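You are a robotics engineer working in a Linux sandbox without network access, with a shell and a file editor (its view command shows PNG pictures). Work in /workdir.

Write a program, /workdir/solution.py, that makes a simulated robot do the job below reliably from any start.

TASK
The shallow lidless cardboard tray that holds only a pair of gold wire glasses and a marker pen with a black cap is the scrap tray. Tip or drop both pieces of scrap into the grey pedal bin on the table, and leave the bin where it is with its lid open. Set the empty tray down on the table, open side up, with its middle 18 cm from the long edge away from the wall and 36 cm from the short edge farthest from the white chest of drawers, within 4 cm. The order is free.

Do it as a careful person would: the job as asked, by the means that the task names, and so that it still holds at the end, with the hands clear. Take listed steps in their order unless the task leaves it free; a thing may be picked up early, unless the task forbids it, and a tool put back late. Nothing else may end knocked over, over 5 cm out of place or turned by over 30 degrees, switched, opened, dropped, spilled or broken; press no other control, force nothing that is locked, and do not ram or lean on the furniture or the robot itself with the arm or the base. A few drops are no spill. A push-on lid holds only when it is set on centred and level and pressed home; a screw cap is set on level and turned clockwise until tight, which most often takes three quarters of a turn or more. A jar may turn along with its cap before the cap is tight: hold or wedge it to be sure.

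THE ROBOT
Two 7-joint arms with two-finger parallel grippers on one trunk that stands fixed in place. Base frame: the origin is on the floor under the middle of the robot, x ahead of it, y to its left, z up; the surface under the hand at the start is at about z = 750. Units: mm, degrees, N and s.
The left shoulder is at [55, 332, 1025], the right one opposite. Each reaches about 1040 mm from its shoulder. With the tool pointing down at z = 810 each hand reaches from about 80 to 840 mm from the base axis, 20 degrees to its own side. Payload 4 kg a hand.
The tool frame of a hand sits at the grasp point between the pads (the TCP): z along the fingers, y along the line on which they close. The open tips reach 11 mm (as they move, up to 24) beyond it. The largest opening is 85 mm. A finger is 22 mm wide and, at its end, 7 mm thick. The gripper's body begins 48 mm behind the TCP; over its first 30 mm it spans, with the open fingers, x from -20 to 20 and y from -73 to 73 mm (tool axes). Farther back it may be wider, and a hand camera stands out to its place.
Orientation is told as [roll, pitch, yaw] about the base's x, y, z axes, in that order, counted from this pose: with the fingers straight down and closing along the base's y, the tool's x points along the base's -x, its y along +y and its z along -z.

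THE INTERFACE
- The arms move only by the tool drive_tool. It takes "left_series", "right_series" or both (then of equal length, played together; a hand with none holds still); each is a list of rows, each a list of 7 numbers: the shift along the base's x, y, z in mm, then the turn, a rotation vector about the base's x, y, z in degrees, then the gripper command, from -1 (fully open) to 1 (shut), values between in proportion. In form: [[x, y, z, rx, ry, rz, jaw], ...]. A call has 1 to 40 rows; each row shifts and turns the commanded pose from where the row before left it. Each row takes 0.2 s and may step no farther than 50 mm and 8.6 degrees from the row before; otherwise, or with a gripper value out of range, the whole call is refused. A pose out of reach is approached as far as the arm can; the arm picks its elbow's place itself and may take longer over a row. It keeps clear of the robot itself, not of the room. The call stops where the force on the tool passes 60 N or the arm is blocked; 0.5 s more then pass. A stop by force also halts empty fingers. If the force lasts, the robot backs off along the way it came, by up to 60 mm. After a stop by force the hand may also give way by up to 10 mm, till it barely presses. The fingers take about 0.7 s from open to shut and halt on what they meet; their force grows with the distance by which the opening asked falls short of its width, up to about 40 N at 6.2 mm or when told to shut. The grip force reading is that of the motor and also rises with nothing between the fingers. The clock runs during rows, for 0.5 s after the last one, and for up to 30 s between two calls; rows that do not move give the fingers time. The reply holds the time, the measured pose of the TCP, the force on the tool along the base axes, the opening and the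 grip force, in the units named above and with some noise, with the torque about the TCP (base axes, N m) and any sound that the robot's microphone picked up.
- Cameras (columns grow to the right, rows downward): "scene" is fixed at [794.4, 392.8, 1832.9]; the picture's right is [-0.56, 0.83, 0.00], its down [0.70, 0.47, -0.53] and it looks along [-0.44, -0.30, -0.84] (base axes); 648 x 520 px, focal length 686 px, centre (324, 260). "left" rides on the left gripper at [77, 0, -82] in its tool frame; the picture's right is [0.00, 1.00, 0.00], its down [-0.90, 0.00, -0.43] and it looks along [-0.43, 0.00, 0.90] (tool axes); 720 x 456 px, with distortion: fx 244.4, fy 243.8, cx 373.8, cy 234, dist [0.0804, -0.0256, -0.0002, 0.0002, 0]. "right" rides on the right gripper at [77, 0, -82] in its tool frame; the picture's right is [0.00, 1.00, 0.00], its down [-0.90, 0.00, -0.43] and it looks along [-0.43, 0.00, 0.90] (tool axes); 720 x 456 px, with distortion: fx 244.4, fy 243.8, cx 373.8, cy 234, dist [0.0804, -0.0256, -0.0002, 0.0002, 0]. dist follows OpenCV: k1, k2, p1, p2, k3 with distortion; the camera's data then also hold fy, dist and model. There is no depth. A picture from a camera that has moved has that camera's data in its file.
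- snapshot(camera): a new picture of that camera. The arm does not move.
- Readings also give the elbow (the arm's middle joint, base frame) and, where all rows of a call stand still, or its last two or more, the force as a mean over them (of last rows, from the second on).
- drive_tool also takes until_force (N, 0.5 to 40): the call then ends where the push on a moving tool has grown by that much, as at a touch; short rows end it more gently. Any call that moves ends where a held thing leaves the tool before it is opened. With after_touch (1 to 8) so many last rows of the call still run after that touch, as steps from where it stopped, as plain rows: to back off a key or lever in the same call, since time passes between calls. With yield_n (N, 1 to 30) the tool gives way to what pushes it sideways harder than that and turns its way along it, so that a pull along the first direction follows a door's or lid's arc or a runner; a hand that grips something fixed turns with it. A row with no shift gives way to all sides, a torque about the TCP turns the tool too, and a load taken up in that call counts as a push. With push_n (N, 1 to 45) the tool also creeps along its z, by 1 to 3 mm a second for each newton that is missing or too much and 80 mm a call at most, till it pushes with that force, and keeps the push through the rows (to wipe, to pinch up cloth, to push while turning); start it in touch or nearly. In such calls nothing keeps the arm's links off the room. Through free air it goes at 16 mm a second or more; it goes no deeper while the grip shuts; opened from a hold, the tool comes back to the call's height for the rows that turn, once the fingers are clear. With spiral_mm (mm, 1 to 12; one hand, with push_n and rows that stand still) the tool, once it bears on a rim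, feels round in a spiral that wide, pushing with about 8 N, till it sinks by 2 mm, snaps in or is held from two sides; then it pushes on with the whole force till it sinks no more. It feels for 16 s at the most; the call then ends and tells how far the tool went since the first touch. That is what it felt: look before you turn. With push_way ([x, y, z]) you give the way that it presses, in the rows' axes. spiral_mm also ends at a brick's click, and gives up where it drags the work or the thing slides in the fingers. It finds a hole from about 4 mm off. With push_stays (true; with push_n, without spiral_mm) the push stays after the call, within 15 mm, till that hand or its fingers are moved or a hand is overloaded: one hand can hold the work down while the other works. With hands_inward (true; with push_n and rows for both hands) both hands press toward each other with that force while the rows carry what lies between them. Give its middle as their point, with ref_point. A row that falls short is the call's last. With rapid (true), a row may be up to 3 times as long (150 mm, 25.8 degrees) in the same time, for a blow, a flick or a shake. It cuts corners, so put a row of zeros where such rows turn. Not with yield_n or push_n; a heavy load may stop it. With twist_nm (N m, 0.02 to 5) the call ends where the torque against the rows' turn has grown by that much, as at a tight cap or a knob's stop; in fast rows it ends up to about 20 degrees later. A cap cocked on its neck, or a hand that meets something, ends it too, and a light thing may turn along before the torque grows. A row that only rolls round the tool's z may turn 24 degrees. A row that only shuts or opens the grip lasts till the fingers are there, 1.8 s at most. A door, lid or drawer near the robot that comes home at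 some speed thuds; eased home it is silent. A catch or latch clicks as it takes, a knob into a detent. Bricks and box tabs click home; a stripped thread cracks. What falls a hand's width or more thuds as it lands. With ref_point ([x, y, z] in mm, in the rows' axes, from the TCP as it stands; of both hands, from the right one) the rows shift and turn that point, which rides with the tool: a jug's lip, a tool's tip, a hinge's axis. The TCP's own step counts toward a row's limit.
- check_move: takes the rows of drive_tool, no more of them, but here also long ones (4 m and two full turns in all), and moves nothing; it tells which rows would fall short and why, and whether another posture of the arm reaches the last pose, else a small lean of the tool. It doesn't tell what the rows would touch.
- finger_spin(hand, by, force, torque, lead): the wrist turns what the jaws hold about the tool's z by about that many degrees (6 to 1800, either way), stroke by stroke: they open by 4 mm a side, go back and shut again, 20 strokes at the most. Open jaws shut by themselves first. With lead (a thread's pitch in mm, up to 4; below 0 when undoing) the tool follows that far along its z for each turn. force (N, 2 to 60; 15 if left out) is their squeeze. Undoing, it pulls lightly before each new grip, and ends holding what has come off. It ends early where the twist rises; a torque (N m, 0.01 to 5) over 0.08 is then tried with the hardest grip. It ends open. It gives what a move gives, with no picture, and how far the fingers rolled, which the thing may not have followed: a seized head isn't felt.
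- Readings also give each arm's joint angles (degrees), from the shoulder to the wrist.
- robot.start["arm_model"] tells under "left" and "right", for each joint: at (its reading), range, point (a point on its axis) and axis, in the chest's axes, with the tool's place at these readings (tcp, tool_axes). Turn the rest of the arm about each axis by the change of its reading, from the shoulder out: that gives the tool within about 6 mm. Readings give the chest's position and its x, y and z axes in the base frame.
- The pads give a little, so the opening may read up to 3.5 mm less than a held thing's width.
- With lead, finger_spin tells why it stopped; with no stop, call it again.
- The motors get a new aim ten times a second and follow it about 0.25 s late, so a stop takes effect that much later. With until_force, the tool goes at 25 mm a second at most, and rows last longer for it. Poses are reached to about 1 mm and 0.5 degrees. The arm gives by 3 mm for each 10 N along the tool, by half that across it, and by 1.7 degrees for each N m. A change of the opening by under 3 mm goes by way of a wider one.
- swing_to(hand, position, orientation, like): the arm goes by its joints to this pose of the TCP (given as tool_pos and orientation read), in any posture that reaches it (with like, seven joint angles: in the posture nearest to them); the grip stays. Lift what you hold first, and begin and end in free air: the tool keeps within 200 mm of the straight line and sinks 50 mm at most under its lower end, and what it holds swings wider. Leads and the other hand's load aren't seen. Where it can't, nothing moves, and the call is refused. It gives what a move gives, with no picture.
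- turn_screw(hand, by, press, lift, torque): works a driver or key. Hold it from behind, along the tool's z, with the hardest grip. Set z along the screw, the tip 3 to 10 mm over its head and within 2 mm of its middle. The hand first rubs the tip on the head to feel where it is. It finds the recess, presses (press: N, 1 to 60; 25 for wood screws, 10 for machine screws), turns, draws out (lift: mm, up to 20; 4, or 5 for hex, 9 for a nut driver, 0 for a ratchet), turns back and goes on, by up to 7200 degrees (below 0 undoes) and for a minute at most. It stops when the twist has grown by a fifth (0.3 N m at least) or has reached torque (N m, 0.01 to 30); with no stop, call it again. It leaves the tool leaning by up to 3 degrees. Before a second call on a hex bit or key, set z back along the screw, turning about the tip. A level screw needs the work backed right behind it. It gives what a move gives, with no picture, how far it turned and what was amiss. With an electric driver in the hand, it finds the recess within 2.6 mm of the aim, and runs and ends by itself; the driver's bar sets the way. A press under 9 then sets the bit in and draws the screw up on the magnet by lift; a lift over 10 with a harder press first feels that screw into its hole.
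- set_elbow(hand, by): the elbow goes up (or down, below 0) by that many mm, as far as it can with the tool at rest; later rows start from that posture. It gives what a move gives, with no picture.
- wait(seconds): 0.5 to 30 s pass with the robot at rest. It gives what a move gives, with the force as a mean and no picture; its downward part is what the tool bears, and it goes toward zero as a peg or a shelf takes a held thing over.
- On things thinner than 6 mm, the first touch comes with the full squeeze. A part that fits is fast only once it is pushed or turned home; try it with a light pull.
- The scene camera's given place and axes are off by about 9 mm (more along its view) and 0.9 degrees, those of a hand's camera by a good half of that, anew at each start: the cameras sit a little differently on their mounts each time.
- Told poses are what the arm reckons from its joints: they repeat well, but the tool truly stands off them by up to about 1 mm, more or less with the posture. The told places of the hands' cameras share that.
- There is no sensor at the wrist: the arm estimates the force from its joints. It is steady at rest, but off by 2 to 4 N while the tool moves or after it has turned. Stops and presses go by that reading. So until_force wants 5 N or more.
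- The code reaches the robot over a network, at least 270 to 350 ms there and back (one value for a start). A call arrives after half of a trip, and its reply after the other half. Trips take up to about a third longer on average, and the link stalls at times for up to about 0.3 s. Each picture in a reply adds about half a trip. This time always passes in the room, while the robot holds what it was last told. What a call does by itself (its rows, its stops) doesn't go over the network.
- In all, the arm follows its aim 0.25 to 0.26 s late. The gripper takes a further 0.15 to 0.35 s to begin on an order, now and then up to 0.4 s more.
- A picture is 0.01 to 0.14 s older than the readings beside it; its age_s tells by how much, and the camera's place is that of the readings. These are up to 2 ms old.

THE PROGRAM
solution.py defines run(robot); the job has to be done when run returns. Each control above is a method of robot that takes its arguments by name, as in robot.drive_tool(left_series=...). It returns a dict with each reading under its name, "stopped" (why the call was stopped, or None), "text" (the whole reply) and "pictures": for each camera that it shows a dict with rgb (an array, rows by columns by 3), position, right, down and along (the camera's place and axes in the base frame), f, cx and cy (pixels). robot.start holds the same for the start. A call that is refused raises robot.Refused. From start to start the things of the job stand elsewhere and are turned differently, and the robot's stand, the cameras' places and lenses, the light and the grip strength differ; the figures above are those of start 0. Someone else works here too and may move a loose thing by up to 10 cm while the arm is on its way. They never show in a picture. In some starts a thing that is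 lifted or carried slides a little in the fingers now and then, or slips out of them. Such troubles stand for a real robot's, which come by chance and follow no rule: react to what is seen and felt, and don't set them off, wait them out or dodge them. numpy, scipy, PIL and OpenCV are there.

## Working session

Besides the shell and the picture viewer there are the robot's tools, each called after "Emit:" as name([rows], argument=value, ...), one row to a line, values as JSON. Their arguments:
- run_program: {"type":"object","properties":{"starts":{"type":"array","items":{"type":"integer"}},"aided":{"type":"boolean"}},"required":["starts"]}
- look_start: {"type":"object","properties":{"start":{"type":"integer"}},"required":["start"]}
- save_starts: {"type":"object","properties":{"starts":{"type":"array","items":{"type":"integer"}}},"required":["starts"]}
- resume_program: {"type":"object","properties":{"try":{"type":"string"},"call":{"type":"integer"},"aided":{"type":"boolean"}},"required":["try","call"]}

Start 0 reads:
t: 0.0
left_tool_pos: [373.5, 335.3, 1129.7]
left_orientation: [0.0, 0.0, -0.1]
left_force: [0.0, 0.0, 0.0]
left_ft_torque: [0.0, 0.0, 0.0]
left_gripper_width: 85.3
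left_grasp_force: 0.1
left_joint angles: [-69.3, 27.0, -103.3, 89.8, 26.4, 96.1, 147.6]
left_elbow: [112.9, 507.8, 1403.2]
right_tool_pos: [373.4, -335.2, 1129.2]
right_orientation: [0.0, 0.0, 0.1]
right_force: [0.0, 0.0, 0.0]
right_ft_torque: [0.0, 0.0, 0.0]
right_gripper_width: 85.3
right_grasp_force: 0.1
right_joint angles: [80.7, -7.4, 74.2, 92.9, 7.1, 89.1, 173.3]
right_elbow: [62.1, -379.0, 1443.0]
chest position: [0.1, 0.0, 1025.0]
chest axes: [[1.0, 0.0, 0.0], [0.0, 1.0, 0.0], [0.0, 0.0, 1.0]]
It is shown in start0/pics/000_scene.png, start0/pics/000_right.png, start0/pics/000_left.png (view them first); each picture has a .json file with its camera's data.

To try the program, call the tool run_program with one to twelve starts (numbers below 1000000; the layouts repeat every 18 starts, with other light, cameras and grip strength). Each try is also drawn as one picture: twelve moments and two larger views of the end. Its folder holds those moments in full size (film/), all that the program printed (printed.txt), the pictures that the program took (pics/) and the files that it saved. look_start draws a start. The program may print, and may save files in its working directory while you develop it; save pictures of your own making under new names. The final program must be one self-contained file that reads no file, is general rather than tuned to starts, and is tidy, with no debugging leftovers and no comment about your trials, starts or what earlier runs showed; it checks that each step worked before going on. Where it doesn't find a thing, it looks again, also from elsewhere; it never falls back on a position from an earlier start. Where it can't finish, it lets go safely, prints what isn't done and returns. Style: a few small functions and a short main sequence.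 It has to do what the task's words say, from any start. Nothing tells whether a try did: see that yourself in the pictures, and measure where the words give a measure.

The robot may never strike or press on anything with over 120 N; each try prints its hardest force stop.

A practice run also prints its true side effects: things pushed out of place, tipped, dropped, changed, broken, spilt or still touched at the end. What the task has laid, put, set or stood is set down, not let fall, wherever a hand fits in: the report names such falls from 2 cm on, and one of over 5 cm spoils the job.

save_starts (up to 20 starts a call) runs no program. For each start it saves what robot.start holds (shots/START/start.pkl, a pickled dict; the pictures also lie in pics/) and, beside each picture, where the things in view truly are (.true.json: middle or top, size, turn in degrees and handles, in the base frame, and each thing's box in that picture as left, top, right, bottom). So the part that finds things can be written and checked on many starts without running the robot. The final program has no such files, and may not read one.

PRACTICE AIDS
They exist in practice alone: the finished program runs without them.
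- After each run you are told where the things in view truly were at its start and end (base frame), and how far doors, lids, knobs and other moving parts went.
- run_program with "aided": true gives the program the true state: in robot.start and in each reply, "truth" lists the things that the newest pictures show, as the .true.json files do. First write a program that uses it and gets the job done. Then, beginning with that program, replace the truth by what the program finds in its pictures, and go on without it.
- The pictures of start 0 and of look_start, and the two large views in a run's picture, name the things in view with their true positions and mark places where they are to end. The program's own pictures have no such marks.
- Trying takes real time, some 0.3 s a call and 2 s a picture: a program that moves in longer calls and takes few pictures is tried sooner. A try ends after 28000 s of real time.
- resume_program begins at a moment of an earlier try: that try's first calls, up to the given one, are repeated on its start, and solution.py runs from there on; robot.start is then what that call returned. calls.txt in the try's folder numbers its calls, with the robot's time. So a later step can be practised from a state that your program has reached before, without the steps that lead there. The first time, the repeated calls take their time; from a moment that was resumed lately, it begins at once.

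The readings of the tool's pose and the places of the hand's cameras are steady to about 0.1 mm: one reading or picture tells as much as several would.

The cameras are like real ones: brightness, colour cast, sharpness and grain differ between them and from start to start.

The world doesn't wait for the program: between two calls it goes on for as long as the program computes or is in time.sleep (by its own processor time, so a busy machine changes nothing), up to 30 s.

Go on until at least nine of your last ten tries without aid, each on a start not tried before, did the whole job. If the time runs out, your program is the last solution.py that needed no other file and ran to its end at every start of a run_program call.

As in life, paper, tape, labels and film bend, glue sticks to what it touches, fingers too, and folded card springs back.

```bash
cd /workdir; ls -laR . | head -50; for f in start0/pics/*.json; do echo $f; cat $f; echo; done; nproc; free -g; python3 -c "import cv2, numpy, scipy; print(cv2.__version__, numpy.__version__, scipy.__version__)"; pip list 2>/dev/null
```

```text
.:
total 16
drwxr-xr-x  4 agent agent 4096 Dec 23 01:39 .
drwxr-xr-x 22 root  root  4096 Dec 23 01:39 ..
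drwxr-xr-x  2 agent agent 4096 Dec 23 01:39 pics
drwxr-xr-x  3 agent agent 4096 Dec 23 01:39 start0

./pics:
total 8
drwxr-xr-x 2 agent agent 4096 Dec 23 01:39 .
drwxr-xr-x 4 agent agent 4096 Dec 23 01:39 ..

./start0:
total 12
drwxr-xr-x 3 agent agent 4096 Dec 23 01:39 .
drwxr-xr-x 4 agent agent 4096 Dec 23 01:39 ..
drwxr-xr-x 2 agent agent 4096 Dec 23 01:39 pics

./start0/pics:
total 1464
drwxr-xr-x 2 agent agent   4096 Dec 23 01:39 .
drwxr-xr-x 3 agent agent   4096 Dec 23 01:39 ..
-rw-r--r-- 1 agent agent    274 Jan  1  1970 000_left.json
-rw-r--r-- 1 agent agent 464474 Jan  1  1970 000_left.png
-rw-r--r-- 1 agent agent    273 Jan  1  1970 000_right.json
-rw-r--r-- 1 agent agent 464285 Jan  1  1970 000_right.png
-rw-r--r-- 1 agent agent    191 Jan  1  1970 000_scene.json
-rw-r--r-- 1 agent agent 544248 Jan  1  1970 000_scene.png
start0/pics/000_left.json
{"position": [296.9, 335.1, 1211.6], "right": [0.0007, 1.0, -0.0002], "down": [0.9025, -0.0005, 0.4308], "along": [0.4308, -0.0005, -0.9025], "f": 244.4, "cx": 373.8, "cy": 234.0, "fy": 243.8, "dist": [0.0804, -0.0256, -0.0002, 0.0002, 0], "model": "radial", "age_s": 0.133}
start0/pics/000_right.json
{"position": [297.5, -334.6, 1211.4], "right": [-0.0017, 1.0, -0.0004], "down": [0.9026, 0.0017, 0.4307], "along": [0.4307, 0.0004, -0.9026], "f": 244.4, "cx": 373.8, "cy": 234.0, "fy": 243.8, "dist": [0.0804, -0.0256, -0.0002, 0.0002, 0], "model": "radial", "age_s": 0.13}
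start0/pics/000_scene.json
{"position": [794.4, 392.8, 1832.9], "right": [-0.561, 0.8278, 0.0], "down": [0.6995, 0.474, -0.5349], "along": [-0.4428, -0.3, -0.8449], "f": 686.5, "cx": 324.0, "cy": 260.0, "age_s": 0.134}
2
               total        used        free      shared  buff/cache   available
Mem:               3           0           3           0           0           3
Swap:              0           0           0
4.12.0 2.3.5 1.16.1
```

View /workdir/start0/pics/000_scene.png

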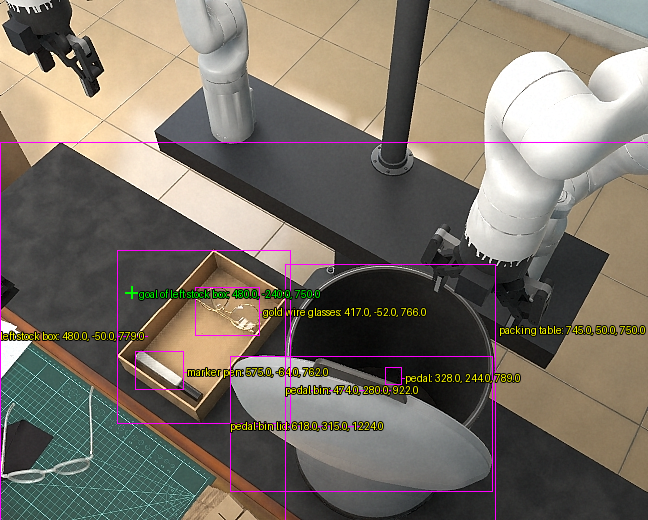

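View /workdir/start0/pics/000_right.png

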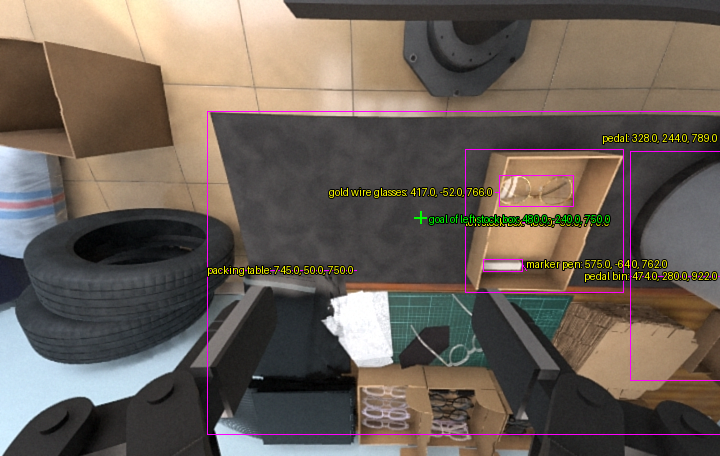

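View /workdir/start0/pics/000_left.png

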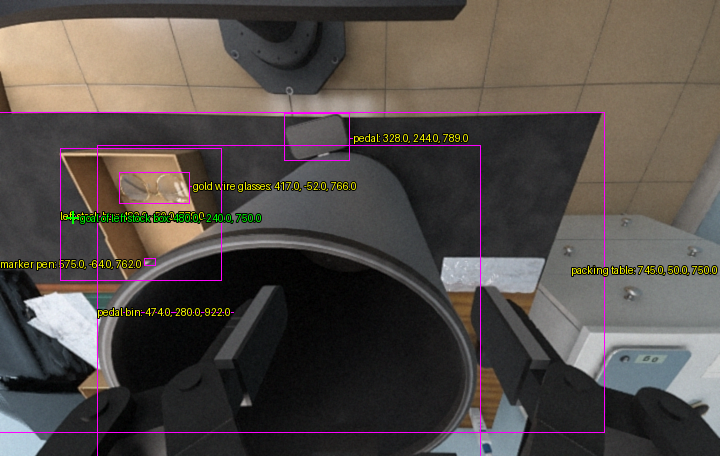

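Emit:
save_starts(starts=[0,1,2,3,4,5,6,7,8,9,10,11,12,13,14,15,16,17])

```text
shots/0: start.pkl, pics/000_scene.true.json, pics/000_right.true.json, pics/000_left.true.json
shots/1: start.pkl, pics/000_scene.true.json, pics/000_right.true.json, pics/000_left.true.json
shots/2: start.pkl, pics/000_scene.true.json, pics/000_right.true.json, pics/000_left.true.json
shots/3: start.pkl, pics/000_scene.true.json, pics/000_right.true.json, pics/000_left.true.json
shots/4: start.pkl, pics/000_scene.true.json, pics/000_right.true.json, pics/000_left.true.json
shots/5: start.pkl, pics/000_scene.true.json, pics/000_right.true.json, pics/000_left.true.json
shots/6: start.pkl, pics/000_scene.true.json, pics/000_right.true.json, pics/000_left.true.json
shots/7: start.pkl, pics/000_scene.true.json, pics/000_right.true.json, pics/000_left.true.json
shots/8: start.pkl, pics/000_scene.true.json, pics/000_right.true.json, pics/000_left.true.json
shots/9: start.pkl, pics/000_scene.true.json, pics/000_right.true.json, pics/000_left.true.json
shots/10: start.pkl, pics/000_scene.true.json, pics/000_right.true.json, pics/000_left.true.json
shots/11: start.pkl, pics/000_scene.true.json, pics/000_right.true.json, pics/000_left.true.json
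shots/12: start.pkl, pics/000_scene.true.json, pics/000_right.true.json, pics/000_left.true.json
shots/13: start.pkl, pics/000_scene.true.json, pics/000_right.true.json, pics/000_left.true.json
shots/14: start.pkl, pics/000_scene.true.json, pics/000_right.true.json, pics/000_left.true.json
shots/15: start.pkl, pics/000_scene.true.json, pics/000_right.true.json, pics/000_left.true.json
shots/16: start.pkl, pics/000_scene.true.json, pics/000_right.true.json, pics/000_left.true.json
shots/17: start.pkl, pics/000_scene.true.json, pics/000_right.true.json, pics/000_left.true.json
```

Emit:
look_start(start=1)

```text
t: 0.0
left_tool_pos: [374.3, 335.6, 1129.4]
left_orientation: [-0.1, -0.1, 0.0]
left_force: [0.0, 0.0, 0.0]
left_ft_torque: [0.0, 0.0, 0.0]
left_gripper_width: 85.1
left_grasp_force: 0.0
left_joint angles: [-69.4, 27.0, -103.2, 89.8, 26.4, 96.0, 147.7]
left_elbow: [113.1, 508.0, 1402.2]
right_tool_pos: [373.4, -335.9, 1129.5]
right_orientation: [0.0, 0.0, -0.1]
right_force: [0.0, 0.0, 0.0]
right_ft_torque: [0.0, 0.0, 0.0]
right_gripper_width: 85.1
right_grasp_force: 0.1
right_joint angles: [80.7, -7.5, 74.2, 92.9, 7.2, 89.2, 173.2]
right_elbow: [62.1, -379.8, 1443.1]
chest position: [0.1, 0.0, 1024.7]
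chest axes: [[1.0, 0.0, 0.0], [0.0, 1.0, 0.0], [0.0, 0.0, 1.0]]
pictures: runs/002_start1/pics/000_scene.png, runs/002_start1/pics/000_right.png, runs/002_start1/pics/000_left.png
```

```bash
cd /workdir; ls shots/0 shots/0/pics; for c in scene left right; do cat shots/0/pics/000_$c.true.json; echo; done; python3 -c "
import pickle
d=pickle.load(open('shots/0/start.pkl','rb'))
for k,v in d.items():
    if k=='pictures':
        for c,p in v.items(): print(c,{a:(b if a!='rgb' else b.shape) for a,b in p.items()})
    else: print(k,v)
"
```

```text
shots/0:
pics
start.pkl

shots/0/pics:
000_left.json
000_left.png
000_left.true.json
000_right.json
000_right.png
000_right.true.json
000_scene.json
000_scene.png
000_scene.true.json
{"time_s": 0.0, "things": [{"name": "gold wire glasses", "centre": [417.0, -52.0, 766.0], "size": [137.0, 49.0, 16.0], "yaw": -90.0, "tilt": 5, "foot_top_z": [752.0, 779.0], "box": [195, 287, 259, 335]}, {"name": "marker pen", "centre": [575.0, -64.0, 762.0], "size": [18.0, 18.0, 128.0], "yaw": -93.0, "tilt": 90, "foot_top_z": [753.0, 771.0], "box": [135, 351, 183, 389]}, {"name": "left stock box", "centre": [480.0, -50.0, 779.0], "size": [166.0, 250.0, 58.0], "yaw": -90.0, "tilt": 0, "foot_top_z": [750.0, 808.0], "box": [117, 250, 290, 423]}, {"name": "packing table", "top": [745.0, 50.0, 750.0], "size": [1280.0, 880.0], "yaw": -90.0, "box": [0, 142, 648, 520]}, {"name": "pedal bin lid", "centre": [618.0, 315.0, 1224.0], "handles": [[615.0, 315.0, 1360.0]], "moves": "turns", "axis": [-0.24, 0.97, 0.0], "pivot": [595.0, 310.0, 1099.0], "now": 94.0, "shut_open": [0.0, 94.0], "box": [230, 356, 492, 491]}, {"name": "pedal bin", "centre": [474.0, 280.0, 922.0], "size": [250.0, 250.0, 345.0], "yaw": -76.0, "tilt": 0, "foot_top_z": [750.0, 1095.0], "box":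 [285, 264, 495, 520]}, {"name": "pedal", "centre": [328.0, 244.0, 789.0], "handles": [[325.0, 244.0, 794.0]], "moves": "turns", "axis": [0.24, -0.97, 0.0], "pivot": [566.0, 303.0, 786.0], "now": -0.0, "shut_open": [0.0, 6.0], "box": [385, 367, 401, 384]}]}
{"time_s": 0.0, "things": [{"name": "gold wire glasses", "centre": [417.0, -52.0, 766.0], "size": [137.0, 49.0, 16.0], "yaw": -90.0, "tilt": 5, "foot_top_z": [752.0, 779.0], "box": [119, 172, 189, 203]}, {"name": "marker pen", "centre": [575.0, -64.0, 762.0], "size": [18.0, 18.0, 128.0], "yaw": -93.0, "tilt": 90, "foot_top_z": [753.0, 771.0], "box": [144, 258, 155, 265]}, {"name": "left stock box", "centre": [480.0, -50.0, 779.0], "size": [166.0, 250.0, 58.0], "yaw": -90.0, "tilt": 0, "foot_top_z": [750.0, 808.0], "box": [60, 148, 221, 280]}, {"name": "packing table", "top": [745.0, 50.0, 750.0], "size": [1280.0, 880.0], "yaw": -90.0, "box": [-54, 112, 604, 432]}, {"name": "pedal bin lid", "centre": [618.0, 315.0, 1224.0], "handles": [[615.0, 315.0, 1360.0]], "moves": "turns", "axis": [-0.24, 0.97, 0.0], "pivot": [595.0, 310.0, 1099.0], "now": 94.0, "shut_open": [0.0, 94.0]}, {"name": "pedal bin", "centre": [474.0, 280.0, 922.0], "size": [250.0, 250.0, 345.0], "yaw": -76.0, "tilt": 0, "foot_top_z": [750.0, 1095.0], "box": [97, 145, 480, 482]}, {"name": "pedal", "centre": [328.0, 244.0, 789.0], "handles": [[325.0, 244.0, 794.0]], "moves": "turns", "axis": [0.24, -0.97, 0.0], "pivot": [566.0, 303.0, 786.0], "now": -0.0, "shut_open": [0.0, 6.0], "box": [284, 113, 349, 160]}]}
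{"time_s": 0.0, "things": [{"name": "gold wire glasses", "centre": [417.0, -52.0, 766.0], "size": [137.0, 49.0, 16.0], "yaw": -90.0, "tilt": 5, "foot_top_z": [752.0, 779.0], "box": [499, 175, 573, 206]}, {"name": "marker pen", "centre": [575.0, -64.0, 762.0], "size": [18.0, 18.0, 128.0], "yaw": -93.0, "tilt": 90, "foot_top_z": [753.0, 771.0], "box": [483, 259, 522, 271]}, {"name": "left stock box", "centre": [480.0, -50.0, 779.0], "size": [166.0, 250.0, 58.0], "yaw": -90.0, "tilt": 0, "foot_top_z": [750.0, 808.0], "box": [465, 149, 623, 292]}, {"name": "packing table", "top": [745.0, 50.0, 750.0], "size": [1280.0, 880.0], "yaw": -90.0, "box": [207, 111, 803, 434]}, {"name": "pedal bin lid", "centre": [618.0, 315.0, 1224.0], "handles": [[615.0, 315.0, 1360.0]], "moves": "turns", "axis": [-0.24, 0.97, 0.0], "pivot": [595.0, 310.0, 1099.0], "now": 94.0, "shut_open": [0.0, 94.0]}, {"name": "pedal bin", "centre": [474.0, 280.0, 922.0], "size": [250.0, 250.0, 345.0], "yaw": -76.0, "tilt": 0, "foot_top_z": [750.0, 1095.0], "box": [630, 151, 808, 380]}, {"name": "pedal", "centre": [328.0, 244.0, 789.0], "handles": [[325.0, 244.0, 794.0]], "moves": "turns", "axis": [0.24, -0.97, 0.0], "pivot": [566.0, 303.0, 786.0], "now": -0.0, "shut_open": [0.0, 6.0], "box": [720, 113, 790, 162]}]}
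stopped None
text t: 0.0
left_tool_pos: [373.5, 335.3, 1129.7]
left_orientation: [0.0, 0.0, -0.1]
left_force: [0.0, 0.0, 0.0]
left_ft_torque: [0.0, 0.0, 0.0]
left_gripper_width: 85.3
left_grasp_force: 0.1
left_joint angles: [-69.3, 27.0, -103.3, 89.8, 26.4, 96.1, 147.6]
left_elbow: [112.9, 507.8, 1403.2]
right_tool_pos: [373.4, -335.2, 1129.2]
right_orientation: [0.0, 0.0, 0.1]
right_force: [0.0, 0.0, 0.0]
right_ft_torque: [0.0, 0.0, 0.0]
right_gripper_width: 85.3
right_grasp_force: 0.1
right_joint angles: [80.7, -7.4, 74.2, 92.9, 7.1, 89.1, 173.3]
right_elbow: [62.1, -379.0, 1443.0]
chest position: [0.1, 0.0, 1025.0]
chest axes: [[1.0, 0.0, 0.0], [0.0, 1.0, 0.0], [0.0, 0.0, 1.0]]
t 0.0
left_tool_pos [373.5, 335.3, 1129.7]
left_orientation [0.0, 0.0, -0.1]
left_force [0.0, 0.0, 0.0]
left_ft_torque [0.0, 0.0, 0.0]
left_gripper_width 85.3
left_grasp_force 0.1
left_joint angles [-69.3, 27.0, -103.3, 89.8, 26.4, 96.1, 147.6]
left_elbow [112.9, 507.8, 1403.2]
right_tool_pos [373.4, -335.2, 1129.2]
right_orientation [0.0, 0.0, 0.1]
right_force [0.0, 0.0, 0.0]
right_ft_torque [0.0, 0.0, 0.0]
right_gripper_width 85.3
right_grasp_force 0.1
right_joint angles [80.7, -7.4, 74.2, 92.9, 7.1, 89.1, 173.3]
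right_elbow [62.1, -379.0, 1443.0]
chest position [0.1, 0.0, 1025.0]
chest axes [[1.0, 0.0, 0.0], [0.0, 1.0, 0.0], [0.0, 0.0, 1.0]]
scene {'position': array([ 794.4,  392.8, 1832.9]), 'right': array([-0.561 ,  0.8278,  0.    ]), 'down': array([ 0.6995,  0.474 , -0.5349]), 'along': array([-0.4428, -0.3   , -0.8449]), 'f': 686.5, 'cx': 324.0, 'cy': 260.0, 'age_s': 0.134, 'rgb': (520, 648, 3)}
right {'position': array([ 297.5, -334.6, 1211.4]), 'right': array([-1.7e-03,  1.0e+00, -4.0e-04]), 'down': array([0.9026, 0.0017, 0.4307]), 'along': array([ 4.307e-01,  4.000e-04, -9.026e-01]), 'f': 244.4, 'cx': 373.8, 'cy': 234.0, 'fy': 243.8, 'dist': array([ 0.0804, -0.0256, -0.0002,  0.0002,  0.    ]), 'model': 'radial', 'age_s': 0.13, 'rgb': (456, 720, 3)}
left {'position': array([ 296.9,  335.1, 1211.6]), 'right': array([ 7.e-04,  1.e+00, -2.e-04]), 'down': array([ 9.025e-01, -5.000e-04,  4.308e-01]), 'along': array([ 4.308e-01, -5.000e-04, -9.025e-01]), 'f': 244.4, 'cx': 373.8, 'cy': 234.0, 'fy': 243.8, 'dist': array([ 0.0804, -0.0256, -0.0002,  0.0002,  0.    ]), 'model': 'radial', 'age_s': 0.133, 'rgb': (456, 720, 3)}
arm_model {'left': {'at': [-69.28, 26.99, -103.27, 89.83, 26.41, 96.13, 147.58], 'range': [[-175.0, 175.0], [-126.0, 126.0], [-175.0, 175.0], [2.0, 145.0], [-175.0, 175.0], [-117.0, 117.0], [-175.0, 175.0]], 'point': [[60.0, 330.0, -128.4], [55.0, 331.9, 0.0], [82.8, 423.5, 187.5], [113.2, 508.1, 377.7], [284.7, 392.1, 402.8], [373.4, 335.3, 414.1], [373.4, 335.2, 246.7]], 'axis': [[0.0, 0.0, -1.0], [-0.9353, 0.3538, 0.0], [0.1606, 0.4245, 0.8911], [0.5215, 0.73, -0.4417], [0.8385, -0.5343, 0.1068], [0.5374, 0.8433, 0.0005], [0.0003, 0.0004, -1.0]], 'slides': [False, False, False, False, False, False, False], 'tcp': [373.4, 335.3, 104.6], 'tool_axes': [[-1.0, 0.0015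, -0.0003], [0.0015, 1.0, 0.0004], [0.0003, 0.0004, -1.0]]}, 'right': {'at': [80.74, -7.4, 74.19, 92.92, 7.1, 89.1, 173.28], 'range': [[-175.0, 175.0], [-126.0, 126.0], [-175.0, 175.0], [2.0, 145.0], [-175.0, 175.0], [-117.0, 117.0], [-175.0, 175.0]], 'point': [[60.0, -330.0, -128.4], [65.3, -330.9, 0.0], [67.2, -358.6, 208.6], [62.1, -379.1, 418.0], [268.4, -348.2, 415.6], [373.5, -335.5, 414.0], [373.5, -335.3, 246.5]], 'axis': [[0.0, 0.0, 1.0], [-0.987, 0.1609, 0.0], [0.0207, 0.1272, -0.9917], [-0.1153, 0.9856, 0.124], [-0.9929, -0.1181, 0.0154], [-0.1181, 0.993, 0.0003], [-0.0003, -0.0004, 1.0]], 'slides': [False, False, False, False, False, False, False], 'tcp': [373.6, -335.3, 104.5], 'tool_axes': [[-1.0, -0.0011, -0.0003], [-0.0011, 1.0, 0.0004], [0.0003, 0.0004, -1.0]]}}
```

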